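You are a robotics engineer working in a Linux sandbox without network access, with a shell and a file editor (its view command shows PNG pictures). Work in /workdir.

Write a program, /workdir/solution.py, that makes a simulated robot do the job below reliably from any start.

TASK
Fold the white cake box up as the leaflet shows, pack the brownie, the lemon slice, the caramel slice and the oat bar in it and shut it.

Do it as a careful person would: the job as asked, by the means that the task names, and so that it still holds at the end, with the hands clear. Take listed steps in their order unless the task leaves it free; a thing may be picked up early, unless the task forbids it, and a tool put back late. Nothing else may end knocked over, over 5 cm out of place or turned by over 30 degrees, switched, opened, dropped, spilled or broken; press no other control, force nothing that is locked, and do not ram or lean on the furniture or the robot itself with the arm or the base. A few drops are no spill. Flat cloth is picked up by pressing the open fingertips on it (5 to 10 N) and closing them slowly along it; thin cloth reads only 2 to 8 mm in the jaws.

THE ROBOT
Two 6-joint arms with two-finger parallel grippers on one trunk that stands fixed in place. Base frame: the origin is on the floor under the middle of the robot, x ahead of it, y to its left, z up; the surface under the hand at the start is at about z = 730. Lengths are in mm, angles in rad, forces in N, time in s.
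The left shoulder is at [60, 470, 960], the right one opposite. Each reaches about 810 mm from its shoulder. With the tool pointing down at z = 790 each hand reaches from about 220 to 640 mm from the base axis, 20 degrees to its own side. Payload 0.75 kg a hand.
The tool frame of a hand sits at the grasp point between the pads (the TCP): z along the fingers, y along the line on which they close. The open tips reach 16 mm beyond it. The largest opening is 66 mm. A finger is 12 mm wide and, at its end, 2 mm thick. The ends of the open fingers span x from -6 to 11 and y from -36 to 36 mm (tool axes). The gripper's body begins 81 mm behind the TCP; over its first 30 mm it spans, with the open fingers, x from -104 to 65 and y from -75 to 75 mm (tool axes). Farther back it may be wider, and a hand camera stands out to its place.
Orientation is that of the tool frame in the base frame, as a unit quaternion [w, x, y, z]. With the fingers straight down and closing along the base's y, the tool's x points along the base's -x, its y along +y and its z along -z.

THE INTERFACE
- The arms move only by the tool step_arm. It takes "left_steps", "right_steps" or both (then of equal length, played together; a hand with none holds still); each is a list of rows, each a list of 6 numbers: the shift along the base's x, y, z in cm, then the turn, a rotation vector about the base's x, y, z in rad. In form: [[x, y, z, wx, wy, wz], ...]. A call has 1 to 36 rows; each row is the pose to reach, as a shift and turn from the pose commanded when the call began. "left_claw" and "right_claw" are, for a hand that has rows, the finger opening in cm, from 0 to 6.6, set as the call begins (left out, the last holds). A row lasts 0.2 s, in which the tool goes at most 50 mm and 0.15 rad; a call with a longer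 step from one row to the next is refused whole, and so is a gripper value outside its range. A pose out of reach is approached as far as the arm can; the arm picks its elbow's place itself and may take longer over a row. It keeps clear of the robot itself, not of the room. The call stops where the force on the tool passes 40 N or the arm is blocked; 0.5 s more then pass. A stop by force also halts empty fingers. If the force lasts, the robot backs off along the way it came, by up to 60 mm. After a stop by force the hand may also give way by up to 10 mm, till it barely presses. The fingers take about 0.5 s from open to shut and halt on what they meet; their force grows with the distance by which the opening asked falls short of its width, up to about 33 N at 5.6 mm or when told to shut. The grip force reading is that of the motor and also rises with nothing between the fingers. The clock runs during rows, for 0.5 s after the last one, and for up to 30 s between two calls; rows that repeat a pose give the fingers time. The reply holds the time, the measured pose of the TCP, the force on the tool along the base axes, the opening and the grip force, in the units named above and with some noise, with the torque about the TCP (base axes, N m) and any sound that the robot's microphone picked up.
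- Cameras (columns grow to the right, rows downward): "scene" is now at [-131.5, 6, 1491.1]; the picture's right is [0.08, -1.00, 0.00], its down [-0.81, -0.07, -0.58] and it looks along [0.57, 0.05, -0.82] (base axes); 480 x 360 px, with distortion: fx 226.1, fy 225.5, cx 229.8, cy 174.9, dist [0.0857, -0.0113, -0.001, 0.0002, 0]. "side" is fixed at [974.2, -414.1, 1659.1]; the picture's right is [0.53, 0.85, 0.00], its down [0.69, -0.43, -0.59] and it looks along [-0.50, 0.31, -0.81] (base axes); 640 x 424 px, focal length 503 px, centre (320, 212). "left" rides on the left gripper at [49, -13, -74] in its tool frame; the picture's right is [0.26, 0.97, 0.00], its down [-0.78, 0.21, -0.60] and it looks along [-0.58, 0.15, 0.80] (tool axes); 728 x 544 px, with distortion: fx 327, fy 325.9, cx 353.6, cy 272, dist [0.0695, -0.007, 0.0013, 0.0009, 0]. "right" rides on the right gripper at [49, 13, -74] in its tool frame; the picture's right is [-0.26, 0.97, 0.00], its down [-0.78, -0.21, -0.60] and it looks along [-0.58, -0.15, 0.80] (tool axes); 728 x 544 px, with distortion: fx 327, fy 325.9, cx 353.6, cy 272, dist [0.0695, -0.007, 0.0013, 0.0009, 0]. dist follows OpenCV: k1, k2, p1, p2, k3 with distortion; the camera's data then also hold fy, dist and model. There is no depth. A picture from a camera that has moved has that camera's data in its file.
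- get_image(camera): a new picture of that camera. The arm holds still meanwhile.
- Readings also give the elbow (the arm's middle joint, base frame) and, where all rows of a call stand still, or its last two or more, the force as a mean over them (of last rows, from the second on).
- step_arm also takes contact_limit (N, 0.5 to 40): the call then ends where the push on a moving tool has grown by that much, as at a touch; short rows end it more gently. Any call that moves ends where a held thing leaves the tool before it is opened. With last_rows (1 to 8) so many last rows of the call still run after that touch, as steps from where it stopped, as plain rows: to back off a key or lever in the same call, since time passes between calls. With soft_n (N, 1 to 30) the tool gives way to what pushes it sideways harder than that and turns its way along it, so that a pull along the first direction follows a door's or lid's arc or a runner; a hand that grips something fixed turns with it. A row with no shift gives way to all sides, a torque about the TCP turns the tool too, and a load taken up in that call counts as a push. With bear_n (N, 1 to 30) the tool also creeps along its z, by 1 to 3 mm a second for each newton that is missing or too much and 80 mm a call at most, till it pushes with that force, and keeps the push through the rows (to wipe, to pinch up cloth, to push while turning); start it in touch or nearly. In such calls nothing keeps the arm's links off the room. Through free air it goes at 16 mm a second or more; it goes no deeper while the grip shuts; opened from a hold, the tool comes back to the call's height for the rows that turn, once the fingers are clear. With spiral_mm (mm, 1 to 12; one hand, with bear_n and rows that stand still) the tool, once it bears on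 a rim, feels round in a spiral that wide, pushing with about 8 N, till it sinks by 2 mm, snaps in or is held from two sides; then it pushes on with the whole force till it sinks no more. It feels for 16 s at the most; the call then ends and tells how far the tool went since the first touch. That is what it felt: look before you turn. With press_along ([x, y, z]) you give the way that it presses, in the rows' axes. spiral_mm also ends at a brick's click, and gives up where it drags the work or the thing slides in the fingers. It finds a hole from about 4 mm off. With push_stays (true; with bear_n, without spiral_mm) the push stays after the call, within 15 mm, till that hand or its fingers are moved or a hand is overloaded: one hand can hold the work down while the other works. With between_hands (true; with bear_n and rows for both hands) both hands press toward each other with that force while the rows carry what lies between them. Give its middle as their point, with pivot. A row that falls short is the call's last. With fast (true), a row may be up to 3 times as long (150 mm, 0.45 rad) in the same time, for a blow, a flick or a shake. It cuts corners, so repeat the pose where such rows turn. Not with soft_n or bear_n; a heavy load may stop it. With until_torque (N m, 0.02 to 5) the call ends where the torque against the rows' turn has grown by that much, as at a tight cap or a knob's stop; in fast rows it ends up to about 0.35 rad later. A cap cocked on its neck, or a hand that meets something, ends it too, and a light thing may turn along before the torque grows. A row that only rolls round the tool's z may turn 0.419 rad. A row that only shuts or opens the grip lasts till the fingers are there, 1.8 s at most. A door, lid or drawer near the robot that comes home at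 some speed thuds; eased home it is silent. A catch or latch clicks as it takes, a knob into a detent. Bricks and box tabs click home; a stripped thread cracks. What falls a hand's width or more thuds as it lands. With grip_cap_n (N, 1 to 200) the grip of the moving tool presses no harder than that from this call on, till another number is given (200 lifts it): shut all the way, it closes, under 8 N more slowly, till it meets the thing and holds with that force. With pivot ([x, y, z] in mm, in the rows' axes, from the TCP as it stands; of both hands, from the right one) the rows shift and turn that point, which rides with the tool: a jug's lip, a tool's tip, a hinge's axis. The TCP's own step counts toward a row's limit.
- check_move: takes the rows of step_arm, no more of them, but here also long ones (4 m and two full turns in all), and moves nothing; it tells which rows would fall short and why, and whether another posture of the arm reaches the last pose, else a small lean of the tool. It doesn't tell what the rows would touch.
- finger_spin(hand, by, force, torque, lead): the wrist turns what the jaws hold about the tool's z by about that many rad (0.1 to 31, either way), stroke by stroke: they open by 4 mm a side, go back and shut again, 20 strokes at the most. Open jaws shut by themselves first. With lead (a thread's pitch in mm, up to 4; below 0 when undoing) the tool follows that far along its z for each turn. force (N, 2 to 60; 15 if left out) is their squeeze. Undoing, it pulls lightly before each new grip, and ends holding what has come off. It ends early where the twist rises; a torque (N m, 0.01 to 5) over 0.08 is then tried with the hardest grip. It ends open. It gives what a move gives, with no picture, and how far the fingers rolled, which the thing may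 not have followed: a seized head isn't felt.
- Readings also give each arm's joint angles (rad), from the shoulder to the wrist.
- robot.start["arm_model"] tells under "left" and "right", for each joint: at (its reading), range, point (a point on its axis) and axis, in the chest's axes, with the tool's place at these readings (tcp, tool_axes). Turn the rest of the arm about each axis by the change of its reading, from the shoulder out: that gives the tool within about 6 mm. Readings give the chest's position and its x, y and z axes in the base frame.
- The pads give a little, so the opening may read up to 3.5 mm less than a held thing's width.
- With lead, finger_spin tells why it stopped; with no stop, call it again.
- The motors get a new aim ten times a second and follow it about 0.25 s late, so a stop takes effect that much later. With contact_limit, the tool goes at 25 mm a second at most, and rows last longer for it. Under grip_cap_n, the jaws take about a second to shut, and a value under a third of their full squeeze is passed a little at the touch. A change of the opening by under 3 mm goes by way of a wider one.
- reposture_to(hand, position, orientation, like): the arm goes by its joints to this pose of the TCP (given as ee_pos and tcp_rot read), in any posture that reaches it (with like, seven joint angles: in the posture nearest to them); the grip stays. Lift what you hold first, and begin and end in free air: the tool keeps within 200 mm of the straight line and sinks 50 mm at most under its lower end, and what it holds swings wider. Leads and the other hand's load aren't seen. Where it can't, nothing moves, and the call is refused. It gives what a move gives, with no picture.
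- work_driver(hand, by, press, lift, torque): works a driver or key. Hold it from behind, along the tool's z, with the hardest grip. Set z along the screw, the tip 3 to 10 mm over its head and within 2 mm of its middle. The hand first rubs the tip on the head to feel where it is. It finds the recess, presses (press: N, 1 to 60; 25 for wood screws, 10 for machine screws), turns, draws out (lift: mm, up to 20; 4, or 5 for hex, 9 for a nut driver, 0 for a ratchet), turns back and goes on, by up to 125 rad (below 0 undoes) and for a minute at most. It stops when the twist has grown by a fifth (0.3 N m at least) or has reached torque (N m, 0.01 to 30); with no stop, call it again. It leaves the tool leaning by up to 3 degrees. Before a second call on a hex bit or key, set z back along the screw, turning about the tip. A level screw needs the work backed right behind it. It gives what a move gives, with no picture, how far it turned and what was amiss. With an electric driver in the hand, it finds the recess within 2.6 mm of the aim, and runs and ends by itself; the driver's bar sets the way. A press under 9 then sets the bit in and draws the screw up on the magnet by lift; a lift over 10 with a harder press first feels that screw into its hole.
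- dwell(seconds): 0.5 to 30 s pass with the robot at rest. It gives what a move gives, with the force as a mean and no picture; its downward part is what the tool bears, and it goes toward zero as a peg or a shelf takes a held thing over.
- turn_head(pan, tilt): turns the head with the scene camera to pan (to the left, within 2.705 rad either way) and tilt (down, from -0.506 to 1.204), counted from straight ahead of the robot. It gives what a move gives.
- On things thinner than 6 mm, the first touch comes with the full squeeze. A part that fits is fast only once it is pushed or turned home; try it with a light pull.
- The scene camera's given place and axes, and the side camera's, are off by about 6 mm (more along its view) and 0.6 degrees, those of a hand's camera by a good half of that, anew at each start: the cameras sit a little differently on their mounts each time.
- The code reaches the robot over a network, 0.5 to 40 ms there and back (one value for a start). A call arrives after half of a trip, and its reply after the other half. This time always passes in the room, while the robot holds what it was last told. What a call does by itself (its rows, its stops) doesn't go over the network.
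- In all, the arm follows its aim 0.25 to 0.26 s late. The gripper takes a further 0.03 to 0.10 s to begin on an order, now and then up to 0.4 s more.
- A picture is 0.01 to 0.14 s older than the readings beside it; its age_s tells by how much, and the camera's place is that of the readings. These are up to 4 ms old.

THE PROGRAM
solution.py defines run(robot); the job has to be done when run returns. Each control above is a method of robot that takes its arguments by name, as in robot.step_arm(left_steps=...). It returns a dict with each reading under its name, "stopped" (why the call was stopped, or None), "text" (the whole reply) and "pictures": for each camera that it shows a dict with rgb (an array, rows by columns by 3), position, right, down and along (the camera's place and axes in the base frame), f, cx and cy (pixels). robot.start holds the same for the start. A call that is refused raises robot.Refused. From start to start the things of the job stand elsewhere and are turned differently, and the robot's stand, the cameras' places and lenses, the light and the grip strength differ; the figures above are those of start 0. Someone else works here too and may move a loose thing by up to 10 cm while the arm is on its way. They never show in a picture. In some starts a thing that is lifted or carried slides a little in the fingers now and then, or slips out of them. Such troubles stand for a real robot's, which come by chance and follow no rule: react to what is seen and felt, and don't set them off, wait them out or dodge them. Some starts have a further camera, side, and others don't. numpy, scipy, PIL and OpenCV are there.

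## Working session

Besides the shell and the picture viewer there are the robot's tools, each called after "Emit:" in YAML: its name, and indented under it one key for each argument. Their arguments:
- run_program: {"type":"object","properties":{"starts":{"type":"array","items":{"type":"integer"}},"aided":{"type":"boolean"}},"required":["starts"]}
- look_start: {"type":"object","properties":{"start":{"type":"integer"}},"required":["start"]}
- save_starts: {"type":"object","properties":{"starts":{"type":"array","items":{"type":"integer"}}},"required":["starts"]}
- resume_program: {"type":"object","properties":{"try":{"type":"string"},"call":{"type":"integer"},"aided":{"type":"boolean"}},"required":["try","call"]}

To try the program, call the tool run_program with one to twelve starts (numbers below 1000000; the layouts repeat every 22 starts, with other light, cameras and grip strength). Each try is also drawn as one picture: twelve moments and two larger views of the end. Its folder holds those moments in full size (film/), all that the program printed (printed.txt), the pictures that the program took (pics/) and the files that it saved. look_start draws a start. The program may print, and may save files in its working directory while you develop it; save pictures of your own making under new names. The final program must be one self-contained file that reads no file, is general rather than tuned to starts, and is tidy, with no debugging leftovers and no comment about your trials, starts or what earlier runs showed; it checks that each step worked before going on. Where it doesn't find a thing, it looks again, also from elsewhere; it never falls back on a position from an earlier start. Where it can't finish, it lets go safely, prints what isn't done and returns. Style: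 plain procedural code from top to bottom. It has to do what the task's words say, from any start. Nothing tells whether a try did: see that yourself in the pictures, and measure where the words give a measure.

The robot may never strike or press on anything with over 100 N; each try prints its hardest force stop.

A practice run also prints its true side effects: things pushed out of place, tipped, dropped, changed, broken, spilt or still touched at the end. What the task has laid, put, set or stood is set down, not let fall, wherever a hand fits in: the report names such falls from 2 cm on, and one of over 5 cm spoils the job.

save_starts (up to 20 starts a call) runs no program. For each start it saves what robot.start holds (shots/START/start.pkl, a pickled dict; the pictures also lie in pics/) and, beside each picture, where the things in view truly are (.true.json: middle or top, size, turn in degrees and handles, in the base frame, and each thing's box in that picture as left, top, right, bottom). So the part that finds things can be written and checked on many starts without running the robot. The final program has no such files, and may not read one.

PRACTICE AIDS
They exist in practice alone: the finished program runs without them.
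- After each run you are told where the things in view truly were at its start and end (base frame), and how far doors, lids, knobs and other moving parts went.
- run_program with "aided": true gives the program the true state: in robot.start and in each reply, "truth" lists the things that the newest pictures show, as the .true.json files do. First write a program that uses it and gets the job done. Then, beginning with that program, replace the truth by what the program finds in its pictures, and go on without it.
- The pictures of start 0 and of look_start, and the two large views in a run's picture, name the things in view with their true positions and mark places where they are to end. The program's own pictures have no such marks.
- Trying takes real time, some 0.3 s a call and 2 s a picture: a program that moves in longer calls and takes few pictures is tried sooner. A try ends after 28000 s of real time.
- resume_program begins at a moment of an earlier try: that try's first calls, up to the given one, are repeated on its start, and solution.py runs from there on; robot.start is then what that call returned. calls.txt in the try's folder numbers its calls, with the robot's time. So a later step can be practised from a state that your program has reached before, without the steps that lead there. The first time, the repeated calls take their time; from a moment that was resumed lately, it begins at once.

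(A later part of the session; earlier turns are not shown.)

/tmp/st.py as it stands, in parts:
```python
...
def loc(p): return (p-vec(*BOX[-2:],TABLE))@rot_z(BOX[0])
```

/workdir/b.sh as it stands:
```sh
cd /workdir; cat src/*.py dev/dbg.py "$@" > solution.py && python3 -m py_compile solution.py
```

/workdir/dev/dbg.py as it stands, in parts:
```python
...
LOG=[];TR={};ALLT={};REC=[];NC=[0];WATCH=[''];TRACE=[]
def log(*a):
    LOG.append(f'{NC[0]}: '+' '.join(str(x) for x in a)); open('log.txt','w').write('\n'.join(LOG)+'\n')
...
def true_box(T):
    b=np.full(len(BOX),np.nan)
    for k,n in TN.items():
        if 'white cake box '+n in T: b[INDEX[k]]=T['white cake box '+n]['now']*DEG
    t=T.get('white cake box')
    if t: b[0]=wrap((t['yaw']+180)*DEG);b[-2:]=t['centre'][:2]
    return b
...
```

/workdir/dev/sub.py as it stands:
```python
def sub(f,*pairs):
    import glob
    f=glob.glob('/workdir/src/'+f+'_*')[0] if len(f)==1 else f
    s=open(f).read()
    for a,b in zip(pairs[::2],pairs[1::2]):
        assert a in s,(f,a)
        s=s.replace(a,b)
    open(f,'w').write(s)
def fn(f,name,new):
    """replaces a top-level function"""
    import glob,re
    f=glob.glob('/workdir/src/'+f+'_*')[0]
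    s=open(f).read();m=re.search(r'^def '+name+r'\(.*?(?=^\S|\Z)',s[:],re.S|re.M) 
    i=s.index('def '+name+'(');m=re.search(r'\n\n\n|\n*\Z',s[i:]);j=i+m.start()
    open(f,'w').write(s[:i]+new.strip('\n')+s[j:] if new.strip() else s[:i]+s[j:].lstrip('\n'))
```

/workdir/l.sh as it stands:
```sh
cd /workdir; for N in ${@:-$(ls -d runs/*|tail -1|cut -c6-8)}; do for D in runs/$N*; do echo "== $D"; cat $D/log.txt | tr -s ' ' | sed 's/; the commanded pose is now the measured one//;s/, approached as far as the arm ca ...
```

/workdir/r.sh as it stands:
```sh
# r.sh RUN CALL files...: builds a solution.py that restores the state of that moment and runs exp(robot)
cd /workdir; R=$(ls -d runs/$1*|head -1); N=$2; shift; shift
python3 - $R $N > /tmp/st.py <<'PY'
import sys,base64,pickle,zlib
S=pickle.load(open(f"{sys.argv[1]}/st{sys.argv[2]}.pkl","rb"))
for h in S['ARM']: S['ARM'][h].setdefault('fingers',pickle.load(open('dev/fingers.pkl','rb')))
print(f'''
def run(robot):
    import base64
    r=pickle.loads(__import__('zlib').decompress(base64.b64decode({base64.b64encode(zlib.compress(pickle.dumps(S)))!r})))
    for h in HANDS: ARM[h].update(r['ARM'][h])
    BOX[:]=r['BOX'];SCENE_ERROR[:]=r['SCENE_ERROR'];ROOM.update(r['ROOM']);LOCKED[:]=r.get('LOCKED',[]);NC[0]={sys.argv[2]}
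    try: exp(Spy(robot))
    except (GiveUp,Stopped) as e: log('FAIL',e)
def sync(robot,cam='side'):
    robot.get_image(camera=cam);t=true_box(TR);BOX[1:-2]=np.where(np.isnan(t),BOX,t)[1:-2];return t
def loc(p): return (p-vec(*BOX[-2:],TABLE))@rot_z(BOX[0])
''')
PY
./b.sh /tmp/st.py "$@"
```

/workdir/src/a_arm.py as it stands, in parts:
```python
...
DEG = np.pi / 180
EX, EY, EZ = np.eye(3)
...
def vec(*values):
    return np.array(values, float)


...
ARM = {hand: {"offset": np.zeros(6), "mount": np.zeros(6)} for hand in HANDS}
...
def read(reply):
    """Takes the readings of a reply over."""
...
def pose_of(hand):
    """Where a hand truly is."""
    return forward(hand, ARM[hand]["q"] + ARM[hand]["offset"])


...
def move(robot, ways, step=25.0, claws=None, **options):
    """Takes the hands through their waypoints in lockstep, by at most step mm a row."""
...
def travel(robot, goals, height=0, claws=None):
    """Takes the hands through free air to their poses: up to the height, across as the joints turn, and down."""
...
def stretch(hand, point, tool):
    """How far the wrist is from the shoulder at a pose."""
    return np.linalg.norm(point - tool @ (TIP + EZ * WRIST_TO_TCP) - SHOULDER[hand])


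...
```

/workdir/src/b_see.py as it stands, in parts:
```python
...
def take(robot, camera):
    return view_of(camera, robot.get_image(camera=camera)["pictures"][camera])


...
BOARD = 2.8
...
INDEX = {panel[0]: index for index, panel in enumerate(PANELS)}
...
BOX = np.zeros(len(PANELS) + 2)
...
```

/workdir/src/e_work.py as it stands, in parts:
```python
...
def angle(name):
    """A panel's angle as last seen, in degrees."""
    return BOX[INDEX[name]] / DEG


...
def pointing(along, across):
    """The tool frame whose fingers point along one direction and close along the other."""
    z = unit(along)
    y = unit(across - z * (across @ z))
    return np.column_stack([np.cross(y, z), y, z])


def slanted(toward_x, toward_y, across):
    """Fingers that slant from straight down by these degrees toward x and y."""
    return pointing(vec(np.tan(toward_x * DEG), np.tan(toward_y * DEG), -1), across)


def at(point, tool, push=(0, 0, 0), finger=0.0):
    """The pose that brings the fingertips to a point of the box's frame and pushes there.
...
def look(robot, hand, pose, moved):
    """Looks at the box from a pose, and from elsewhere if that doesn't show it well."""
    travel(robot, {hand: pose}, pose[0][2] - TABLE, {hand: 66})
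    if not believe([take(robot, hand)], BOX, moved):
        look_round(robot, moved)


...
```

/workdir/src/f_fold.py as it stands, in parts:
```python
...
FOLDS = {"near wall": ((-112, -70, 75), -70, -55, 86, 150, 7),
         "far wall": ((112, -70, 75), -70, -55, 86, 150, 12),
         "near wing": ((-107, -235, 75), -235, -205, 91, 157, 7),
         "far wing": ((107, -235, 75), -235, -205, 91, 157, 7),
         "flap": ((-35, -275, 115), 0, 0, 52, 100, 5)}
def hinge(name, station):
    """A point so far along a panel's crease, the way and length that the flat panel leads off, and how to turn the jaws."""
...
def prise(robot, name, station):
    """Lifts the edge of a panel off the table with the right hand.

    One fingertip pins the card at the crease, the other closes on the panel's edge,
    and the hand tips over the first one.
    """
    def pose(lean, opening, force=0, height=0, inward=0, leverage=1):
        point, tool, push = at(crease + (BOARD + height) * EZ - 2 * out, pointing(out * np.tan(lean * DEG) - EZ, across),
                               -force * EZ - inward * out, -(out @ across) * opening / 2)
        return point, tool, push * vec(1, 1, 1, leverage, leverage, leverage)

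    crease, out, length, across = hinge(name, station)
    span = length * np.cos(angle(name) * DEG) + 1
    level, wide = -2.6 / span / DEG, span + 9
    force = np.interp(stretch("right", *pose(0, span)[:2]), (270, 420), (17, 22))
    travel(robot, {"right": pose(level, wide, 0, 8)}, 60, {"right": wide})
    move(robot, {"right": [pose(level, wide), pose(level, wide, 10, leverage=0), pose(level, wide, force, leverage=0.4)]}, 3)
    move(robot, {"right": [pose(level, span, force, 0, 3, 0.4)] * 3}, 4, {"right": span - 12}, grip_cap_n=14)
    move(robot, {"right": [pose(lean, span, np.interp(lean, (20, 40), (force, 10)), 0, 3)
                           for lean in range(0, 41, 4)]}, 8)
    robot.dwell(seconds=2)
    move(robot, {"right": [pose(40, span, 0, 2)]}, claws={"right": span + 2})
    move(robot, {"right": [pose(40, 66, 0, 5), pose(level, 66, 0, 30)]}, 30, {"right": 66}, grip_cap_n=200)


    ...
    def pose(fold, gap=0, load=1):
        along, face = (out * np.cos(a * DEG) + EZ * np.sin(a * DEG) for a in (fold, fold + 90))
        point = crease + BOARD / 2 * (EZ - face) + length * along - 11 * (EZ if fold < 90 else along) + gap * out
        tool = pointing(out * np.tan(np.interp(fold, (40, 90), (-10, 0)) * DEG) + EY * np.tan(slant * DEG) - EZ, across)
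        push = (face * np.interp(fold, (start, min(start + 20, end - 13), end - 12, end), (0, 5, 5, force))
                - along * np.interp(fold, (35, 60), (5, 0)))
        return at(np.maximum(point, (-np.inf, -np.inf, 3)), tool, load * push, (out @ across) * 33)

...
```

View /workdir/runs/104_start238/film.png

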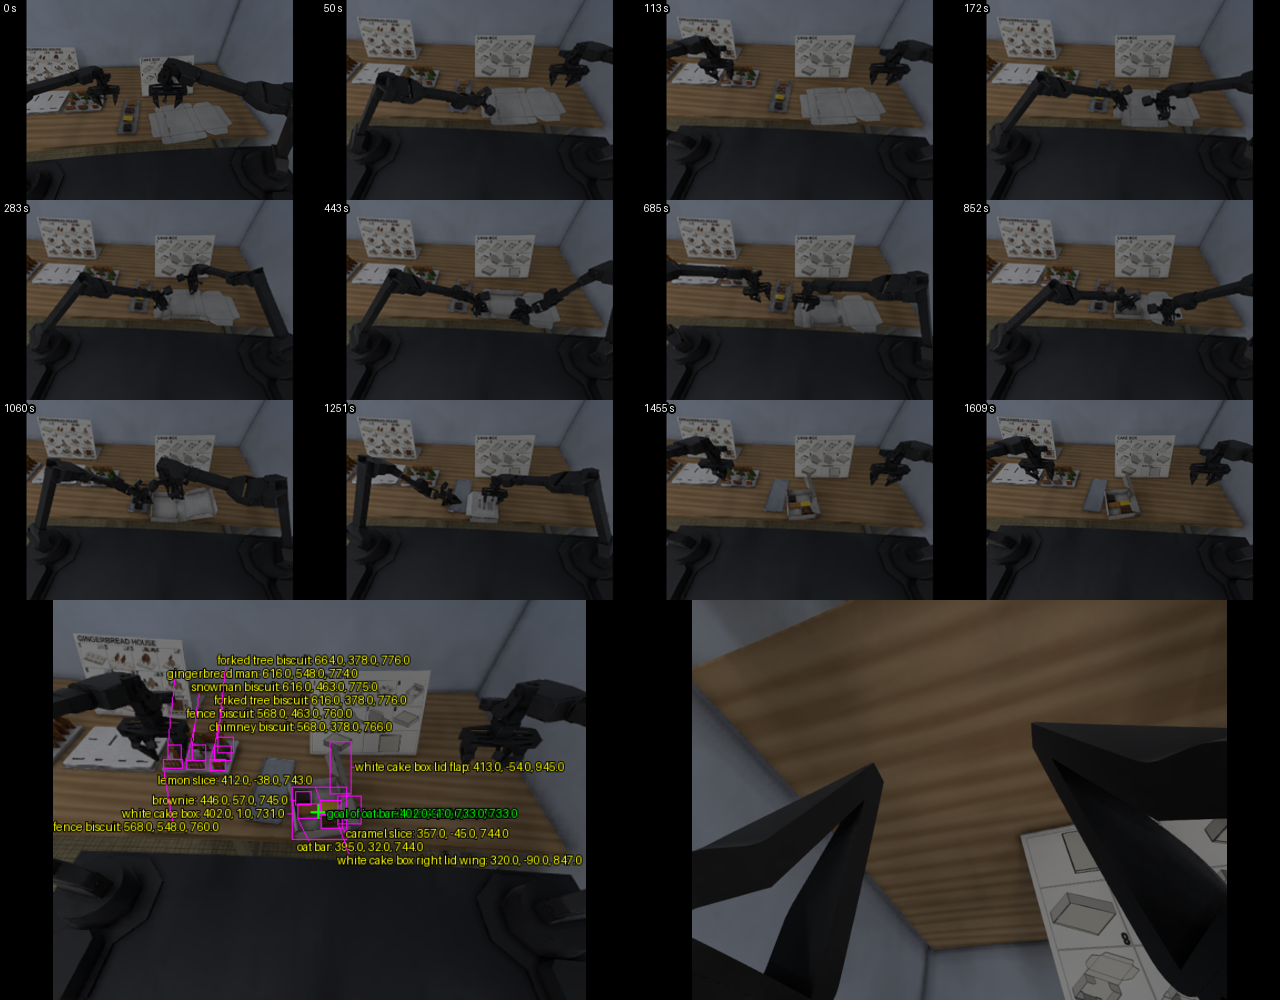

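```bash
cd /workdir && sed -i "s/F{ARM\[h\]\['force'\]}\"/F{ARM[h]['force']} T{ARM[h]['torque']}\"/" dev/dbg.py; cat > dev/x9.py <<'E'
def exp(robot):
    TRACE.append('right');WATCH[0]='Sf x y'
    log(BOX[-2:]);prise(robot,'far wall',-70)
E
./r.sh 104_start238 82 dev/x9.py
```

```text
(no output)
```

Emit:
resume_program:
  try: "104_start238"
  call: 82
  aided: true

```text
start 238: the program ran to its end; ended at 235 s after 13 calls; force stops 0; side effects: bake box front is still touched; picture: runs/106_start238/film.png
truly, at the start (base frame, mm): white cake box middle [422.0, -206.0, 731.0], turned -174.0 degrees; brownie middle [382.0, 136.0, 746.0], turned -92.0 degrees; white cake box inside top [422.0, -207.0, 733.0], turned -174.0 degrees; lemon slice middle [454.0, 137.0, 744.0], turned -97.0 degrees; caramel slice middle [526.0, 133.0, 745.0], turned -99.0 degrees; oat bar middle [597.0, 120.0, 745.0], turned -93.0 degrees; small steel tray middle [490.0, 131.0, 735.0], turned -95.0 degrees; chimney biscuit middle [568.0, 378.0, 766.0], turned -90.0 degrees; white cake box right front ear middle [283.0, -108.0, 731.0], turned to -0.0 degrees (shut 90.0, open 0.0); forked tree biscuit middle [616.0, 378.0, 776.0], turned -90.0 degrees; white cake box inner wall middle [403.0, -37.0, 731.0], turned to -0.0 degrees (shut 90.0, open 0.0); white cake box wall top middle [406.0, -65.0, 731.0], turned to -0.0 degrees (shut 90.0, open 0.0); white cake box front wall middle [410.0, -94.0, 731.0], turned to -0.0 degrees (shut 90.0, open 0.0); white cake box right side middle [295.0, -220.0, 731.0], turned to 0.0 degrees (shut 90.0, open 0.0); fence biscuit middle [568.0, 463.0, 760.0], turned -90.0 degrees; forked tree biscuit middle [664.0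, 378.0, 776.0], turned -90.0 degrees
truly, at the end (base frame, mm): white cake box middle [406.0, -160.0, 731.0], turned -178.0 degrees; brownie middle [382.0, 136.0, 746.0], turned -92.0 degrees; white cake box inside top [406.0, -162.0, 733.0], turned -178.0 degrees; lemon slice middle [454.0, 137.0, 744.0], turned -97.0 degrees; caramel slice middle [526.0, 133.0, 745.0], turned -99.0 degrees; oat bar middle [597.0, 120.0, 745.0], turned -93.0 degrees; white cake box front wall middle [402.0, -48.0, 731.0], turned to -0.0 degrees (shut 90.0, open 0.0); white cake box wall top middle [401.0, -19.0, 731.0], turned to 0.3 degrees (shut 90.0, open 0.0); white cake box left back ear middle [536.0, -268.0, 733.0], turned to 0.1 degrees (shut 90.0, open 0.0); white cake box inner wall middle [400.0, 9.0, 732.0], turned to -0.0 degrees (shut 90.0, open 0.0); white cake box left side middle [533.0, -156.0, 733.0], turned to 2.3 degrees (shut 90.0, open 0.0); white cake box right front ear middle [293.0, -52.0, 757.0], turned to -12.5 degrees (shut 90.0, open 0.0); white cake box left front ear middle [529.0, -43.0, 733.0], turned to 0.7 degrees (shut 90.0, open 0.0); white cake box right side middle [303.0, -163.0, 757.0], turned to 88.0 degrees (shut 90.0, open 0.0); white cake box back wall middle [409.0, -272.0, 732.0], turned to 0.0 degrees (shut 90.0, open 0.0); white cake box left lid wing middle [530.0, -379.0, 732.0], turned to 0.2 degrees (shut 90.0, open 0.0)
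truly, parts that move: white cake box right front ear turns from 90 (shut) to 0 (open) degrees: -0 at the start, -29.3 to -0 on the way, -12.5 at the end; white cake box inner wall turns from 90 (shut) to 0 (open) degrees: -0 at the start, -0 to -0 on the way, -0 at the end; white cake box wall top turns from 90 (shut) to 0 (open) degrees: -0 at the start, -0 to 0.3 on the way, 0.3 at the end; white cake box front wall turns from 90 (shut) to 0 (open) degrees: -0 at the start, -0 to -0 on the way, -0 at the end; white cake box right side turns from 90 (shut) to 0 (open) degrees: 0 at the start, 0 to 148.6 on the way, 88 at the end; white cake box lid turns from 90 (shut) to 0 (open) degrees: 0 at the start, -0.1 to 0.1 on the way, -0.1 at the end; white cake box right lid wing turns from 90 (shut) to 0 (open) degrees: 0 at the start, 0 to 0.2 on the way, 0.2 at the end; white cake box back wall turns from 90 (shut) to 0 (open) degrees: -0 at the start, -0.1 to 0.1 on the way, 0 at the end
```

```bash
cd /workdir && ./l.sh
```

```text
== runs/106_start238
82: [ 406.5 -161.3]
83: r [ 538.9 -226.3 8.2] w61.0 g0.1 F[1.7 0. 1.7] T[-0.1 0. -0.1]
84: Sf0 x406 y-160 r:w61
85: r [ 540.3 -227. 1.8] w60.7 g0.0 F[-4.6 -2.8 28.2] T[ 0. -0.2 -0.1]
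86: Sf0 x406 y-160 r:w61
87: r [ 535.8 -227.6 1.9] w49.9 g10.9 F[12.7 4.2 16. ] T[-0.1 0.4 0.1]
88: Sf0 x406 y-160 r:w50
89: r [ 525.1 -228.5 16.8] w39.0 g0.0 F[7.4 1.9 3.6] T[-0. 0. 0.]
90: Sf2 x406 y-160 r:w39
91: r [ 524.7 -228.3 16.9] w39.0 g0.1 F[5.7 2.1 3.8] T[0. 0. 0.1]
92: r [ 527.8 -227.3 22.4] w54.3 g0.0 F[-0.9 -0.3 -1.8] T[-0. 0.1 -0.1]
93: Sf2 x406 y-160 r:w54
94: r [ 541. -226.8 30.1] w66.0 g0.0 F[-9.8 -4.9 1. ] T[-0.1 -0. -0.1]
95: Sf2 x406 y-160 r:w66
```

```bash
cd /workdir && cat >> dev/dbg.py <<'E'
SPLIT=[0];_play=play
def play(robot,paths,claws=None,**k):
    n=len(list(paths.values())[0])
    if not SPLIT[0] or n<=SPLIT[-1]: return _play(robot,paths,claws,**k)
    for i in range(0,n,SPLIT[0]): _play(robot,{h:p[i:i+SPLIT[0]] for h,p in paths.items()},claws if i==0 else None,**k)
E
cat > dev/x9.py <<'E'
def exp(robot):
    crease, out, length, across = hinge('far wall', -70)
    TRACE.append('right');WATCH[0]='Sf';SPLIT[:]=[1,10]
    log(BOX[-2:]);prise(robot,'far wall',-70)
E
sed -i "s/ T{ARM\[h\]\['torque'\]}/ z{pose_of(h)[1][:2,2]\/DEG}/" dev/dbg.py; ./r.sh 104_start238 82 dev/x9.py
```

```text
(no output)
```

Emit:
resume_program:
  try: "104_start238"
  call: 82
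  aided: true

```text
start 238: the program ran to its end; ended at 241 s after 33 calls; force stops 0; side effects: bake box front is still touched; picture: runs/107_start238/film.png
truly, at the start (base frame, mm): white cake box middle [422.0, -206.0, 731.0], turned -174.0 degrees; brownie middle [382.0, 136.0, 746.0], turned -92.0 degrees; white cake box inside top [422.0, -207.0, 733.0], turned -174.0 degrees; lemon slice middle [454.0, 137.0, 744.0], turned -97.0 degrees; caramel slice middle [526.0, 133.0, 745.0], turned -99.0 degrees; oat bar middle [597.0, 120.0, 745.0], turned -93.0 degrees; small steel tray middle [490.0, 131.0, 735.0], turned -95.0 degrees; chimney biscuit middle [568.0, 378.0, 766.0], turned -90.0 degrees; white cake box right front ear middle [283.0, -108.0, 731.0], turned to -0.0 degrees (shut 90.0, open 0.0); forked tree biscuit middle [616.0, 378.0, 776.0], turned -90.0 degrees; white cake box inner wall middle [403.0, -37.0, 731.0], turned to -0.0 degrees (shut 90.0, open 0.0); white cake box wall top middle [406.0, -65.0, 731.0], turned to -0.0 degrees (shut 90.0, open 0.0); white cake box front wall middle [410.0, -94.0, 731.0], turned to -0.0 degrees (shut 90.0, open 0.0); white cake box right side middle [295.0, -220.0, 731.0], turned to 0.0 degrees (shut 90.0, open 0.0); fence biscuit middle [568.0, 463.0, 760.0], turned -90.0 degrees; forked tree biscuit middle [664.0, 378.0, 776.0], turned -90.0 degrees
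truly, at the end (base frame, mm): white cake box middle [406.0, -160.0, 731.0], turned -178.0 degrees; brownie middle [382.0, 136.0, 746.0], turned -92.0 degrees; white cake box inside top [406.0, -162.0, 733.0], turned -178.0 degrees; lemon slice middle [454.0, 137.0, 744.0], turned -97.0 degrees; caramel slice middle [526.0, 133.0, 745.0], turned -99.0 degrees; oat bar middle [597.0, 120.0, 745.0], turned -93.0 degrees; white cake box front wall middle [402.0, -48.0, 731.0], turned to -0.0 degrees (shut 90.0, open 0.0); white cake box wall top middle [401.0, -19.0, 731.0], turned to 0.3 degrees (shut 90.0, open 0.0); white cake box left back ear middle [536.0, -268.0, 732.0], turned to 0.1 degrees (shut 90.0, open 0.0); white cake box inner wall middle [400.0, 9.0, 732.0], turned to -0.0 degrees (shut 90.0, open 0.0); white cake box left side middle [533.0, -156.0, 732.0], turned to 0.8 degrees (shut 90.0, open 0.0); white cake box right front ear middle [293.0, -52.0, 757.0], turned to -12.5 degrees (shut 90.0, open 0.0); white cake box left front ear middle [529.0, -44.0, 732.0], turned to 0.7 degrees (shut 90.0, open 0.0); white cake box right side middle [303.0, -163.0, 757.0], turned to 88.0 degrees (shut 90.0, open 0.0); white cake box back wall middle [409.0, -272.0, 732.0], turned to 0.0 degrees (shut 90.0, open 0.0); white cake box left lid wing middle [530.0, -379.0, 732.0], turned to 0.2 degrees (shut 90.0, open 0.0)
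truly, parts that move: white cake box right front ear turns from 90 (shut) to 0 (open) degrees: -0 at the start, -12.5 to -0 on the way, -12.5 at the end; white cake box inner wall turns from 90 (shut) to 0 (open) degrees: -0 at the start, -0 to -0 on the way, -0 at the end; white cake box wall top turns from 90 (shut) to 0 (open) degrees: -0 at the start, -0 to 0.3 on the way, 0.3 at the end; white cake box front wall turns from 90 (shut) to 0 (open) degrees: -0 at the start, -0 to -0 on the way, -0 at the end; white cake box right side turns from 90 (shut) to 0 (open) degrees: 0 at the start, 0 to 88 on the way, 88 at the end; white cake box left back ear turns from 90 (shut) to 0 (open) degrees: 0.1 at the start, 0.1 to 0.1 on the way, 0.1 at the end; white cake box left side turns from 90 (shut) to 0 (open) degrees: 0 at the start, 0 to 14.8 on the way, 0.8 at the end; white cake box left front ear turns from 90 (shut) to 0 (open) degrees: 0.7 at the start, 0.7 to 0.7 on the way, 0.7 at the end
```

```bash
cd /workdir && ./l.sh | tail -n +3 | paste - - | cut -c1-120
```

```text
83: r [ 538.2 -227.1 7.5] w61.0 g0.2 F[-0.5 0.5 1.3] z[-3. 0.1]	84: Sf0 r:w61
85: r [ 540.7 -226.3 1.9] w60.8 g0.1 F[-9.1 -3.9 26.6] z[-2.5 -0.4]	86: Sf0 r:w61
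87: r [ 535.6 -226.8 2.2] w50.4 g11.5 F[ 7.5 0.9 15.8] z[-2.6 0.1]	88: Sf0 r:w50
89: r [ 535.6 -226.7 3.5] w50.4 g11.2 F[11.5 3.6 14.3] z[ 0.4 -0. ]	90: Sf3 r:w50
91: r [ 535.3 -227. 5.3] w50.1 g13.3 F[12.7 4.5 13.5] z[4.1 0.2]	92: Sf7 r:w50
93: r [ 534.9 -227. 7.2] w50.2 g12.1 F[12.4 3.7 14.6] z[8.1 0.4]	94: Sf11 r:w50
95: r [ 534.6 -227.4 8.9] w49.8 g11.4 F[12.5 3. 15.2] z[11.8 0.6]	96: Sf15 r:w50
97: r [ 529.2 -227.6 8.7] w39.0 g0.0 F[ 5.9 1. 17.3] z[15.1 0.3]	98: Sf1 r:w39
99: r [ 528.7 -227.8 10.1] w38.6 g0.1 F[ 8.1 3.3 15.8] z[18.6 0.3]	100: Sf1 r:w39
101: r [ 528.3 -227.6 11.4] w38.6 g0.1 F[ 7.6 2.1 13. ] z[22.4 0.4]	102: Sf1 r:w39
103: r [ 527.2 -228. 12.8] w38.8 g0.0 F[ 5.1 2.8 12.7] z[26.1 0.5]	104: Sf1 r:w39
105: r [ 526.5 -227.9 14. ] w38.4 g0.1 F[ 5.8 2.9 10.1] z[29.5 1. ]	106: Sf1 r:w38
107: r [ 525.6 -227.7 15.6] w38.5 g0.1 F[6.3 3.6 6.5] z[32.9 1. ]	108: Sf1 r:w38
109: r [ 524.6 -228.1 16.5] w38.4 g0.1 F[-0.2 -0.8 15.6] z[36.2 1.3]	110: Sf1 r:w38
111: r [ 524.5 -227.9 16.5] w38.5 g0.1 F[ 1.5 -1. 14.5] z[36.4 1.3]	112: r [ 529.5 -227.3 22.6] w54.4 g0.0 F[ 0.1 0.1 -3
113: Sf1 r:w54	114: r [ 540.5 -226.6 30.7] w65.9 g0.1 F[-10. -4. 2.3] z[-2.8 -0.3]
115: Sf1 r:w66	
```

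```bash
cd /workdir && cat > /tmp/e.py <<'E'
import sys;sys.path.insert(0,'dev')
from sub import *
sub('f','''[pose(level, span, force, 0, 3, 0.4)] * 3}, 4, {"right": span - 12}, grip_cap_n=14)
    move(robot, {"right": [pose(lean, span, np.interp(lean, (20, 40), (force, 10)), 0, 3)
                           for lean in range(0, 41, 4)]}, 8)''','''[pose(level, span, force, 0, 3, 0.4)] * 3}, 4, {"right": span - 12}, grip_cap_n=14)
    move(robot, {"right": [pose(lean, span, force, 0, 4) for lean in (0, 3)]}, 8)
    move(robot, {"right": [pose(lean, span, np.interp(lean, (20, 40), (force, 10)), 0, 4)
                           for lean in range(4, 41, 4)]}, 8, grip_cap_n=20)''')
E
python3 /tmp/e.py; sed -i 's/\[1,10\]/[2,9]/' dev/x9.py; ./r.sh 104_start238 82 dev/x9.py
```

```text
(no output)
```

Emit:
resume_program:
  try: "104_start238"
  call: 82
  aided: true

```text
start 238: the program ran to its end; ended at 241 s after 31 calls; force stops 0; side effects: bake box front is still touched; picture: runs/108_start238/film.png
truly, at the start (base frame, mm): white cake box middle [422.0, -206.0, 731.0], turned -174.0 degrees; brownie middle [382.0, 136.0, 746.0], turned -92.0 degrees; white cake box inside top [422.0, -207.0, 733.0], turned -174.0 degrees; lemon slice middle [454.0, 137.0, 744.0], turned -97.0 degrees; caramel slice middle [526.0, 133.0, 745.0], turned -99.0 degrees; oat bar middle [597.0, 120.0, 745.0], turned -93.0 degrees; small steel tray middle [490.0, 131.0, 735.0], turned -95.0 degrees; chimney biscuit middle [568.0, 378.0, 766.0], turned -90.0 degrees; white cake box right front ear middle [283.0, -108.0, 731.0], turned to -0.0 degrees (shut 90.0, open 0.0); forked tree biscuit middle [616.0, 378.0, 776.0], turned -90.0 degrees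; white cake box inner wall middle [403.0, -37.0, 731.0], turned to -0.0 degrees (shut 90.0, open 0.0); white cake box wall top middle [406.0, -65.0, 731.0], turned to -0.0 degrees (shut 90.0, open 0.0); white cake box front wall middle [410.0, -94.0, 731.0], turned to -0.0 degrees (shut 90.0, open 0.0); white cake box right side middle [295.0, -220.0, 731.0], turned to 0.0 degrees (shut 90.0, open 0.0); fence biscuit middle [568.0, 463.0, 760.0], turned -90.0 degrees; forked tree biscuit middle [664.0, 378.0, 776.0], turned -90.0 degrees
truly, at the end (base frame, mm): white cake box middle [404.0, -160.0, 731.0], turned -179.0 degrees; brownie middle [382.0, 136.0, 746.0], turned -92.0 degrees; white cake box inside top [404.0, -162.0, 733.0], turned -179.0 degrees; lemon slice middle [454.0, 137.0, 744.0], turned -97.0 degrees; caramel slice middle [526.0, 133.0, 745.0], turned -99.0 degrees; oat bar middle [597.0, 120.0, 745.0], turned -93.0 degrees; white cake box front wall middle [402.0, -48.0, 731.0], turned to -0.0 degrees (shut 90.0, open 0.0); white cake box wall top middle [401.0, -19.0, 731.0], turned to 0.3 degrees (shut 90.0, open 0.0); white cake box left back ear middle [533.0, -270.0, 733.0], turned to 0.1 degrees (shut 90.0, open 0.0); white cake box inner wall middle [401.0, 9.0, 732.0], turned to -0.0 degrees (shut 90.0, open 0.0); white cake box left side middle [531.0, -158.0, 733.0], turned to 3.9 degrees (shut 90.0, open 0.0); white cake box right front ear middle [293.0, -50.0, 757.0], turned to -12.5 degrees (shut 90.0, open 0.0); white cake box left front ear middle [529.0, -46.0, 734.0], turned to 0.7 degrees (shut 90.0, open 0.0); white cake box right side middle [301.0, -162.0, 757.0], turned to 87.9 degrees (shut 90.0, open 0.0); white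 cake box back wall middle [406.0, -272.0, 732.0], turned to 0.0 degrees (shut 90.0, open 0.0); white cake box left lid wing middle [525.0, -381.0, 732.0], turned to 0.2 degrees (shut 90.0, open 0.0)
truly, parts that move: white cake box right front ear turns from 90 (shut) to 0 (open) degrees: -0 at the start, -12.5 to -0 on the way, -12.5 at the end; white cake box inner wall turns from 90 (shut) to 0 (open) degrees: -0 at the start, -0 to -0 on the way, -0 at the end; white cake box wall top turns from 90 (shut) to 0 (open) degrees: -0 at the start, -0 to 0.3 on the way, 0.3 at the end; white cake box front wall turns from 90 (shut) to 0 (open) degrees: -0 at the start, -0 to -0 on the way, -0 at the end; white cake box right side turns from 90 (shut) to 0 (open) degrees: 0 at the start, 0 to 88 on the way, 87.9 at the end; white cake box left back ear turns from 90 (shut) to 0 (open) degrees: 0.1 at the start, 0.1 to 0.1 on the way, 0.1 at the end; white cake box left side turns from 90 (shut) to 0 (open) degrees: 0 at the start, 0 to 18.2 on the way, 3.9 at the end; white cake box left front ear turns from 90 (shut) to 0 (open) degrees: 0.7 at the start, 0.7 to 0.7 on the way, 0.7 at the end
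```

```bash
cd /workdir && ./l.sh | tail -n +3 | paste - - | cut -c1-120
```

```text
83: r [ 538.9 -226.5 8.7] w61.0 g0.2 F[2. 1.8 1.3] z[-2.7 0.2]	84: Sf0 r:w61
85: r [ 540.6 -226.7 1.9] w61.0 g0.0 F[-3.2 -1.1 26.4] z[-2.5 -0.3]	86: Sf0 r:w61
87: r [ 535.7 -226.9 2. ] w50.8 g11.6 F[ 7.8 1.4 15.7] z[-2.6 0.1]	88: Sf0 r:w51
89: r [ 535.5 -227.1 4.8] w50.4 g13.0 F[14. 4.1 14.5] z[3.3 0.3]	90: Sf6 r:w50
91: r [ 535.8 -227.6 7. ] w47.6 g19.6 F[13.5 3.9 14.6] z[7.9 0.5]	92: Sf11 r:w48
93: r [ 534.6 -228.2 10.5] w47.6 g19.7 F[16.4 4.2 13.4] z[15.3 0.4]	94: Sf18 r:w48
95: r [ 530.2 -228.5 11.6] w40.1 g0.1 F[10.1 3.6 12.6] z[22.5 0.5]	96: Sf3 r:w40
97: r [ 527.6 -228.6 13.8] w38.7 g0.1 F[9. 3.1 7.9] z[29.9 1.1]	98: Sf3 r:w39
99: r [ 525.8 -228.7 16.2] w39.1 g0.2 F[9.2 3.8 1.5] z[36.2 1.3]	100: Sf3 r:w39
101: r [ 525.6 -228.9 16.3] w38.5 g0.1 F[ 6.3 -0.5 1.8] z[36.3 1.3]	102: r [ 529.1 -226.7 22.7] w54.7 g0.1 F[-2. -0.9 -2
103: Sf4 r:w55	104: r [ 535.1 -226.5 28.8] w65.6 g0.1 F[-0.2 0.1 -5.1] z[33. 1.1]
105: Sf4 r:w66	106: r [ 536.3 -227.6 29.8] w65.6 g0.0 F[-6.5 -4.5 2.7] z[25.1 0.8]
107: Sf4 r:w66	108: r [ 537.4 -227.8 30.2] w65.6 g0.1 F[-7.4 -3.3 1.8] z[16.2 0.5]
109: Sf4 r:w66	110: r [ 540. -227.9 31. ] w65.6 g0.1 F[-8.4 -3.7 2.2] z[6.7 0.4]
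111: Sf4 r:w66	112: r [ 541.2 -228. 30.9] w65.6 g0.0 F[-10.7 -4.8 1. ] z[-2.5 -0.2]
113: Sf4 r:w66	
```

```bash
cd /workdir && cat > dev/x9.py <<'E'
def prise2(robot, name, station, drop, lev, cap1, cap2, top=40):
    def pose(lean, opening, force=0, height=0, inward=0, leverage=1):
        point, tool, push = at(crease + (BOARD + height) * EZ - 2 * out, pointing(out * np.tan(lean * DEG) - EZ, across),
                               -force * EZ - inward * out, -(out @ across) * opening / 2)
        return point, tool, push * vec(1, 1, 1, leverage, leverage, leverage)
    def tips():
        p,t=pose_of('right');w=ARM['right']['width'];o=-t[:,1]*(1 if out@across<0 else -1)
        return [vec((loc(p+s*o*w/2)-crease)@out,loc(p+s*o*w/2)[2]) for s in (-1,1)],w,ARM['right']['grip']
    crease, out, length, across = hinge(name, station)
    span = length * np.cos(angle(name) * DEG) + 1
    level, wide = -drop / span / DEG, span + 9
    force = np.interp(stretch("right", *pose(0, span)[:2]), (270, 420), (17, 22))
    travel(robot, {"right": pose(level, wide, 0, 8)}, 60, {"right": wide})
    move(robot, {"right": [pose(level, wide), pose(level, wide, 10, leverage=0), pose(level, wide, force, leverage=lev)]}, 3)
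    a=tips()
    move(robot, {"right": [pose(level, span, force, 0, 3, lev)] * 3}, 4, {"right": span - 12}, grip_cap_n=cap1)
    b=tips()
    move(robot, {"right": [pose(lean, span, np.interp(lean, (20, 40), (force, 10)), 0, 3) for lean in range(0, top+1, 4)]}, 8,grip_cap_n=cap2)
    log(drop,lev,cap1,cap2,*[f'{x[0][0]}{x[0][1]} w{x[1]} g{x[2]} |' for x in (a,b,tips())])
    ok=ARM['right']['grip']>5
    move(robot, {"right": [pose(top, span, 0, 2)]}, claws={"right": span + 2})
    move(robot, {"right": [pose(top, 66, 0, 5), pose(level, 66, 0, 30)]}, 30, {"right": 66}, grip_cap_n=200)
    take(robot,'right');log(true_box(TR)[INDEX[name]]/DEG);return ok
def exp(robot):
    for v in ((2.6,.4,14,14),(2.6,0,14,14),(3.6,.4,14,14),(3.6,0,14,14),(4.6,0,8,14),(4.6,0,8,20)):
        if prise2(robot,'far wall',-70,*v):break
E
./r.sh 104_start238 82 dev/x9.py
```

```text
(no output)
```

Emit:
resume_program:
  try: "104_start238"
  call: 82
  aided: true

```text
start 238: the program ran to its end; ended at 265 s after 26 calls; force stops 1, the hardest at 40 N; side effects: bake box front is still touched; picture: runs/109_start238/film.png
truly, at the start (base frame, mm): white cake box middle [422.0, -206.0, 731.0], turned -174.0 degrees; brownie middle [382.0, 136.0, 746.0], turned -92.0 degrees; white cake box inside top [422.0, -207.0, 733.0], turned -174.0 degrees; lemon slice middle [454.0, 137.0, 744.0], turned -97.0 degrees; caramel slice middle [526.0, 133.0, 745.0], turned -99.0 degrees; oat bar middle [597.0, 120.0, 745.0], turned -93.0 degrees; small steel tray middle [490.0, 131.0, 735.0], turned -95.0 degrees; chimney biscuit middle [568.0, 378.0, 766.0], turned -90.0 degrees; white cake box right front ear middle [283.0, -108.0, 731.0], turned to -0.0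 degrees (shut 90.0, open 0.0); forked tree biscuit middle [616.0, 378.0, 776.0], turned -90.0 degrees; white cake box inner wall middle [403.0, -37.0, 731.0], turned to -0.0 degrees (shut 90.0, open 0.0); white cake box wall top middle [406.0, -65.0, 731.0], turned to -0.0 degrees (shut 90.0, open 0.0); white cake box front wall middle [410.0, -94.0, 731.0], turned to -0.0 degrees (shut 90.0, open 0.0); white cake box right side middle [295.0, -220.0, 731.0], turned to 0.0 degrees (shut 90.0, open 0.0); fence biscuit middle [568.0, 463.0, 760.0], turned -90.0 degrees; forked tree biscuit middle [664.0, 378.0, 776.0], turned -90.0 degrees
truly, at the end (base frame, mm): white cake box middle [404.0, -160.0, 731.0], turned -179.0 degrees; brownie middle [382.0, 136.0, 746.0], turned -92.0 degrees; white cake box inside top [404.0, -162.0, 733.0], turned -179.0 degrees; lemon slice middle [454.0, 137.0, 744.0], turned -97.0 degrees; caramel slice middle [526.0, 133.0, 745.0], turned -99.0 degrees; oat bar middle [597.0, 120.0, 745.0], turned -93.0 degrees; white cake box front wall middle [402.0, -48.0, 731.0], turned to -0.0 degrees (shut 90.0, open 0.0); white cake box wall top middle [401.0, -19.0, 732.0], turned to 0.4 degrees (shut 90.0, open 0.0); white cake box left back ear middle [532.0, -270.0, 738.0], turned to 0.1 degrees (shut 90.0, open 0.0); white cake box inner wall middle [401.0, 9.0, 732.0], turned to -0.0 degrees (shut 90.0, open 0.0); white cake box left side middle [530.0, -158.0, 738.0], turned to 15.9 degrees (shut 90.0, open 0.0); white cake box right front ear middle [293.0, -51.0, 757.0], turned to -12.5 degrees (shut 90.0, open 0.0); white cake box back wall middle [406.0, -273.0, 731.0], turned to 0.0 degrees (shut 90.0, open 0.0); white cake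 box left front ear middle [528.0, -45.0, 739.0], turned to 0.7 degrees (shut 90.0, open 0.0); white cake box right side middle [302.0, -162.0, 757.0], turned to 87.9 degrees (shut 90.0, open 0.0); white cake box left lid wing middle [525.0, -381.0, 732.0], turned to 0.2 degrees (shut 90.0, open 0.0)
truly, parts that move: white cake box right front ear turns from 90 (shut) to 0 (open) degrees: -0 at the start, -12.5 to -0 on the way, -12.5 at the end; white cake box inner wall turns from 90 (shut) to 0 (open) degrees: -0 at the start, -0 to -0 on the way, -0 at the end; white cake box wall top turns from 90 (shut) to 0 (open) degrees: -0 at the start, -0 to 0.4 on the way, 0.4 at the end; white cake box front wall turns from 90 (shut) to 0 (open) degrees: -0 at the start, -0 to -0 on the way, -0 at the end; white cake box right side turns from 90 (shut) to 0 (open) degrees: 0 at the start, 0 to 88 on the way, 87.9 at the end; white cake box left back ear turns from 90 (shut) to 0 (open) degrees: 0.1 at the start, 0.1 to 0.1 on the way, 0.1 at the end; white cake box left side turns from 90 (shut) to 0 (open) degrees: 0 at the start, 0 to 42.7 on the way, 15.9 at the end; white cake box left front ear turns from 90 (shut) to 0 (open) degrees: 0.7 at the start, 0.7 to 0.7 on the way, 0.7 at the end
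```

```bash
cd /workdir && ./l.sh
```

```text
== runs/109_start238
86: 2.6 0.4 14 14 [-0.3 3.3][60.4 0.6] w60.8 g0.1 | [-0.1 3.3][50.2 1.2] w50.3 g12.6 | [-1.4 4.7][29.1 29.3] w39.2 g0.0 |
89: 0.1
93: 2.6 0 14 14 [-1.5 3.5][58. 0.6] w59.5 g0.0 | [-0.8 3.5][50. 1.1] w50.9 g13.3 | [-2.2 4.7][28.5 29.6] w39.5 g0.1 |
96: 2.8
100: 3.6 0.4 14 14 [-0.7 4.3][58.6 0.5] w59.4 g0.1 | [4.6 3.4][49.8 1. ] w45.3 g13.3 | [0.3 4.2][31.4 29.4] w40.1 g0.1 |
103: 5.0
107: 3.6 0 14 14 [-1.4 4.3][57.9 0.4] w59.4 g0.0 | [3.3 3.5][47.6 1. ] w44.3 g13.1 | [0.8 7.5][34.6 35.2] w43.8 g11.6 |
108: STOP stopped in row 1 (right hand): the force on the tool passed its limit at 40 N (the readings are from after the stop); the commanded pose is now the me
108: FAIL stopped in row 1 (right hand): the force on the tool passed its limit at 40 N (the readings are from after the stop)
```

```bash
cd /workdir && python3 - <<'E'
s=open('dev/x9.py').read()
s=s[:s.index('def exp')].replace('cap2, top=40','cap2, pin, inw, top=40').replace('- 2 * out','- pin * out').replace('0, 3, lev','0, inw, lev').replace('10)), 0, 3)','10)), 0, inw)').replace('log(drop,lev,cap1,cap2,','log(name,drop,lev,cap1,cap2,pin,inw,').replace('pose(top, span, 0, 2)','pose(top, span, 0, 4)')
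s=s.replace("take(robot,'right');log(true_box(TR)[INDEX[name]]/DEG)","look(robot,'right',at(FOLDS[name][0],slanted(0,0,across)),{name:(0,40)});LOG.pop();log(true_box(TR)[INDEX[name]]/DEG)")
open('dev/p2.py','w').write(s)
E
cat > dev/x9.py <<'E'
def exp(robot):
  for n,s in (('far wall',-70),('far wing',-235)):
    for v in ((2.6,.4,14,14,5,3),(2.6,.4,14,14,2,0),(2.6,.4,8,8,2,3),(2.6,.4,14,14,-3,3),(3.6,0,14,14,2,3)):
        if prise2(robot,n,s,*v):break
E
./r.sh 104_start238 82 dev/p2.py dev/x9.py
```

```text
(no output)
```

Emit:
resume_program:
  try: "104_start238"
  call: 82
  aided: true

```text
start 238: the program ran to its end; ended at 272 s after 28 calls; force stops 0; side effects: bake box front is still touched; bake box lid is still touched; picture: runs/110_start238/film.png
truly, at the start (base frame, mm): white cake box middle [422.0, -206.0, 731.0], turned -174.0 degrees; brownie middle [382.0, 136.0, 746.0], turned -92.0 degrees; white cake box inside top [422.0, -207.0, 733.0], turned -174.0 degrees; lemon slice middle [454.0, 137.0, 744.0], turned -97.0 degrees; caramel slice middle [526.0, 133.0, 745.0], turned -99.0 degrees; oat bar middle [597.0, 120.0, 745.0], turned -93.0 degrees; small steel tray middle [490.0, 131.0, 735.0], turned -95.0 degrees; chimney biscuit middle [568.0, 378.0, 766.0], turned -90.0 degrees; white cake box right front ear middle [283.0, -108.0, 731.0], turned to -0.0 degrees (shut 90.0, open 0.0); forked tree biscuit middle [616.0, 378.0, 776.0], turned -90.0 degrees; white cake box inner wall middle [403.0, -37.0, 731.0], turned to -0.0 degrees (shut 90.0, open 0.0); white cake box wall top middle [406.0, -65.0, 731.0], turned to -0.0 degrees (shut 90.0, open 0.0); white cake box front wall middle [410.0,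 -94.0, 731.0], turned to -0.0 degrees (shut 90.0, open 0.0); white cake box right side middle [295.0, -220.0, 731.0], turned to 0.0 degrees (shut 90.0, open 0.0); fence biscuit middle [568.0, 463.0, 760.0], turned -90.0 degrees; forked tree biscuit middle [664.0, 378.0, 776.0], turned -90.0 degrees
truly, at the end (base frame, mm): white cake box middle [404.0, -160.0, 732.0], turned -179.0 degrees; brownie middle [382.0, 136.0, 746.0], turned -92.0 degrees; white cake box inside top [404.0, -162.0, 733.0], turned -179.0 degrees; lemon slice middle [454.0, 137.0, 744.0], turned -97.0 degrees; caramel slice middle [526.0, 133.0, 745.0], turned -99.0 degrees; oat bar middle [597.0, 120.0, 745.0], turned -93.0 degrees; white cake box front wall middle [402.0, -48.0, 731.0], turned to 0.0 degrees (shut 90.0, open 0.0); white cake box left lid wing middle [525.0, -381.0, 734.0], turned to 7.1 degrees (shut 90.0, open 0.0); white cake box wall top middle [402.0, -19.0, 731.0], turned to 0.4 degrees (shut 90.0, open 0.0); white cake box inner wall middle [401.0, 9.0, 732.0], turned to -0.0 degrees (shut 90.0, open 0.0); white cake box lid middle [408.0, -380.0, 731.0], turned to 0.1 degrees (shut 90.0, open 0.0); white cake box right front ear middle [293.0, -51.0, 757.0], turned to -12.5 degrees (shut 90.0, open 0.0); white cake box left back ear middle [532.0, -270.0, 740.0], turned to 0.0 degrees (shut 90.0, open 0.0); white cake box left front ear middle [528.0, -46.0, 740.0], turned to 0.7 degrees (shut 90.0, open 0.0); white cake box lid flap middle [410.0, -482.0, 732.0], turned to 0.4 degrees (shut 90.0, open 0.0); white cake box right side middle [302.0, -162.0, 757.0], turned to 87.9 degrees (shut 90.0, open 0.0)
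truly, parts that move: white cake box right front ear turns from 90 (shut) to 0 (open) degrees: -0 at the start, -12.5 to -0 on the way, -12.5 at the end; white cake box inner wall turns from 90 (shut) to 0 (open) degrees: -0 at the start, -0 to -0 on the way, -0 at the end; white cake box wall top turns from 90 (shut) to 0 (open) degrees: -0 at the start, -0 to 0.4 on the way, 0.4 at the end; white cake box front wall turns from 90 (shut) to 0 (open) degrees: -0 at the start, -0 to -0 on the way, 0 at the end; white cake box right side turns from 90 (shut) to 0 (open) degrees: 0 at the start, 0 to 88 on the way, 87.9 at the end; white cake box left back ear turns from 90 (shut) to 0 (open) degrees: 0.1 at the start, 0 to 0.1 on the way, 0 at the end; white cake box left side turns from 90 (shut) to 0 (open) degrees: 0 at the start, 0 to 45.6 on the way, 18.3 at the end; white cake box left front ear turns from 90 (shut) to 0 (open) degrees: 0.7 at the start, 0.7 to 0.7 on the way, 0.7 at the end
```

```bash
cd /workdir && ./l.sh
```

```text
== runs/110_start238
86: far wall 2.6 0.4 14 14 5 3 [-3.4 3.2][57.1 0.4] w60.6 g0.1 | [-3.2 3.4][50. 1.3] w53.3 g11.3 | [-4.3 4.6][26.4 29.4] w39.5 g0.0 |
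90: 0.5
94: far wall 2.6 0.4 14 14 2 0 [-0.8 3.1][59.7 0.3] w60.5 g0.1 | [-0.2 3.1][50. 1.] w50.2 g11.1 | [0.8 4.1][31.5 29.2] w39.6 g0.1 |
98: 4.5
102: far wall 2.6 0.4 8 8 2 3 [0.3 3.4][61.7 0.7] w61.5 g0.1 | [-0.2 3.4][49.5 1.1] w49.8 g8.3 | [-0.1 5. ][36.4 35.4] w47.6 g5.8 |
106: 18.3
110: right hand out of reach: row 10 (row 10: the arm can't take that pose from this posture; short by 2.0 mm and 0.07 rad)
110: FAIL out of reach
```

```bash
cd /workdir && cat > dev/x9.py <<'E'
def exp(robot):
    for v in ((2.6,.4,8,8,2,3),(2.6,.4,5,5,2,3),(2.6,.4,8,8,2,0)):
        if prise2(robot,'far wall',-70,*v):break
E
./r.sh 104_start238 82 dev/p2.py dev/x9.py
```

```text
(no output)
```

Emit:
resume_program:
  try: "104_start238"
  call: 82
  aided: true

```text
start 238: the program ran to its end; ended at 266 s after 24 calls; force stops 0; side effects: bake box front is still touched; picture: runs/111_start238/film.png
truly, at the start (base frame, mm): white cake box middle [422.0, -206.0, 731.0], turned -174.0 degrees; brownie middle [382.0, 136.0, 746.0], turned -92.0 degrees; white cake box inside top [422.0, -207.0, 733.0], turned -174.0 degrees; lemon slice middle [454.0, 137.0, 744.0], turned -97.0 degrees; caramel slice middle [526.0, 133.0, 745.0], turned -99.0 degrees; oat bar middle [597.0, 120.0, 745.0], turned -93.0 degrees; small steel tray middle [490.0, 131.0, 735.0], turned -95.0 degrees; chimney biscuit middle [568.0, 378.0, 766.0], turned -90.0 degrees; white cake box right front ear middle [283.0, -108.0, 731.0], turned to -0.0 degrees (shut 90.0, open 0.0); forked tree biscuit middle [616.0, 378.0, 776.0], turned -90.0 degrees; white cake box inner wall middle [403.0, -37.0, 731.0], turned to -0.0 degrees (shut 90.0, open 0.0); white cake box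 wall top middle [406.0, -65.0, 731.0], turned to -0.0 degrees (shut 90.0, open 0.0); white cake box front wall middle [410.0, -94.0, 731.0], turned to -0.0 degrees (shut 90.0, open 0.0); white cake box right side middle [295.0, -220.0, 731.0], turned to 0.0 degrees (shut 90.0, open 0.0); fence biscuit middle [568.0, 463.0, 760.0], turned -90.0 degrees; forked tree biscuit middle [664.0, 378.0, 776.0], turned -90.0 degrees
truly, at the end (base frame, mm): white cake box middle [406.0, -160.0, 731.0], turned -178.0 degrees; brownie middle [382.0, 136.0, 746.0], turned -92.0 degrees; white cake box inside top [406.0, -162.0, 733.0], turned -178.0 degrees; lemon slice middle [454.0, 137.0, 744.0], turned -97.0 degrees; caramel slice middle [526.0, 133.0, 745.0], turned -99.0 degrees; oat bar middle [597.0, 120.0, 745.0], turned -93.0 degrees; white cake box front wall middle [402.0, -48.0, 731.0], turned to -0.0 degrees (shut 90.0, open 0.0); white cake box wall top middle [401.0, -19.0, 731.0], turned to 0.3 degrees (shut 90.0, open 0.0); white cake box inner wall middle [400.0, 9.0, 732.0], turned to -0.0 degrees (shut 90.0, open 0.0); white cake box left back ear middle [535.0, -268.0, 737.0], turned to 0.1 degrees (shut 90.0, open 0.0); white cake box right front ear middle [294.0, -52.0, 757.0], turned to -12.5 degrees (shut 90.0, open 0.0); white cake box left side middle [532.0, -156.0, 737.0], turned to 12.1 degrees (shut 90.0, open 0.0); white cake box left front ear middle [529.0, -44.0, 737.0], turned to 0.7 degrees (shut 90.0, open 0.0); white cake box right side middle [303.0, -163.0, 757.0], turned to 88.0 degrees (shut 90.0, open 0.0); white cake box back wall middle [409.0, -272.0, 732.0], turned to 0.0 degrees (shut 90.0, open 0.0); white cake box left lid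 wing middle [529.0, -379.0, 732.0], turned to 0.2 degrees (shut 90.0, open 0.0)
truly, parts that move: white cake box right front ear turns from 90 (shut) to 0 (open) degrees: -0 at the start, -12.5 to -0 on the way, -12.5 at the end; white cake box inner wall turns from 90 (shut) to 0 (open) degrees: -0 at the start, -0 to -0 on the way, -0 at the end; white cake box wall top turns from 90 (shut) to 0 (open) degrees: -0 at the start, -0 to 0.3 on the way, 0.3 at the end; white cake box front wall turns from 90 (shut) to 0 (open) degrees: -0 at the start, -0 to -0 on the way, -0 at the end; white cake box right side turns from 90 (shut) to 0 (open) degrees: 0 at the start, 0 to 88 on the way, 88 at the end; white cake box left back ear turns from 90 (shut) to 0 (open) degrees: 0.1 at the start, 0.1 to 0.1 on the way, 0.1 at the end; white cake box left side turns from 90 (shut) to 0 (open) degrees: 0 at the start, 0 to 12.1 on the way, 12.1 at the end; white cake box left front ear turns from 90 (shut) to 0 (open) degrees: 0.7 at the start, 0.7 to 0.7 on the way, 0.7 at the end
```

```bash
cd /workdir && ./l.sh; cat > dev/x9.py <<'E'
def exp(robot):
    FOLDS['inner']=((-40,120,90),)
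    for v in ((2.6,.4,8,8,2,3),(2.6,.4,5,5,2,3),(2.6,.4,8,8,2,0),(3.6,0,8,8,2,0)):
        if prise2(robot,'inner',-15,*v):break
E
sed -i "s/slanted(0,0,across)/slanted(0,14*(name=='inner'),across)/" dev/p2.py; ./r.sh 104_start238 202 dev/p2.py dev/x9.py
```

```text
== runs/111_start238
86: far wall 2.6 0.4 8 8 2 3 [-0.1 3.2][60.3 0.4] w60.4 g0.1 | [-0.3 3.3][50.1 1. ] w50.5 g9.5 | [-1.4 4.6][29.1 29.5] w39.4 g0.1 |
90: 0.6
94: far wall 2.6 0.4 5 5 2 3 [-1.3 3.5][59.6 0.7] w61.0 g0.1 | [-0.7 3.4][49.8 1.1] w50.6 g8.9 | [-1.8 4.4][29.1 29.2] w39.6 g0.1 |
98: 3.9
102: far wall 2.6 0.4 8 8 2 0 [0.2 3.4][60.1 0.6] w60.0 g0.1 | [0.3 3.3][49.8 1.3] w49.5 g6.8 | [-0.1 4.9][30.9 30.3] w40.1 g0.1 |
106: 12.1
```

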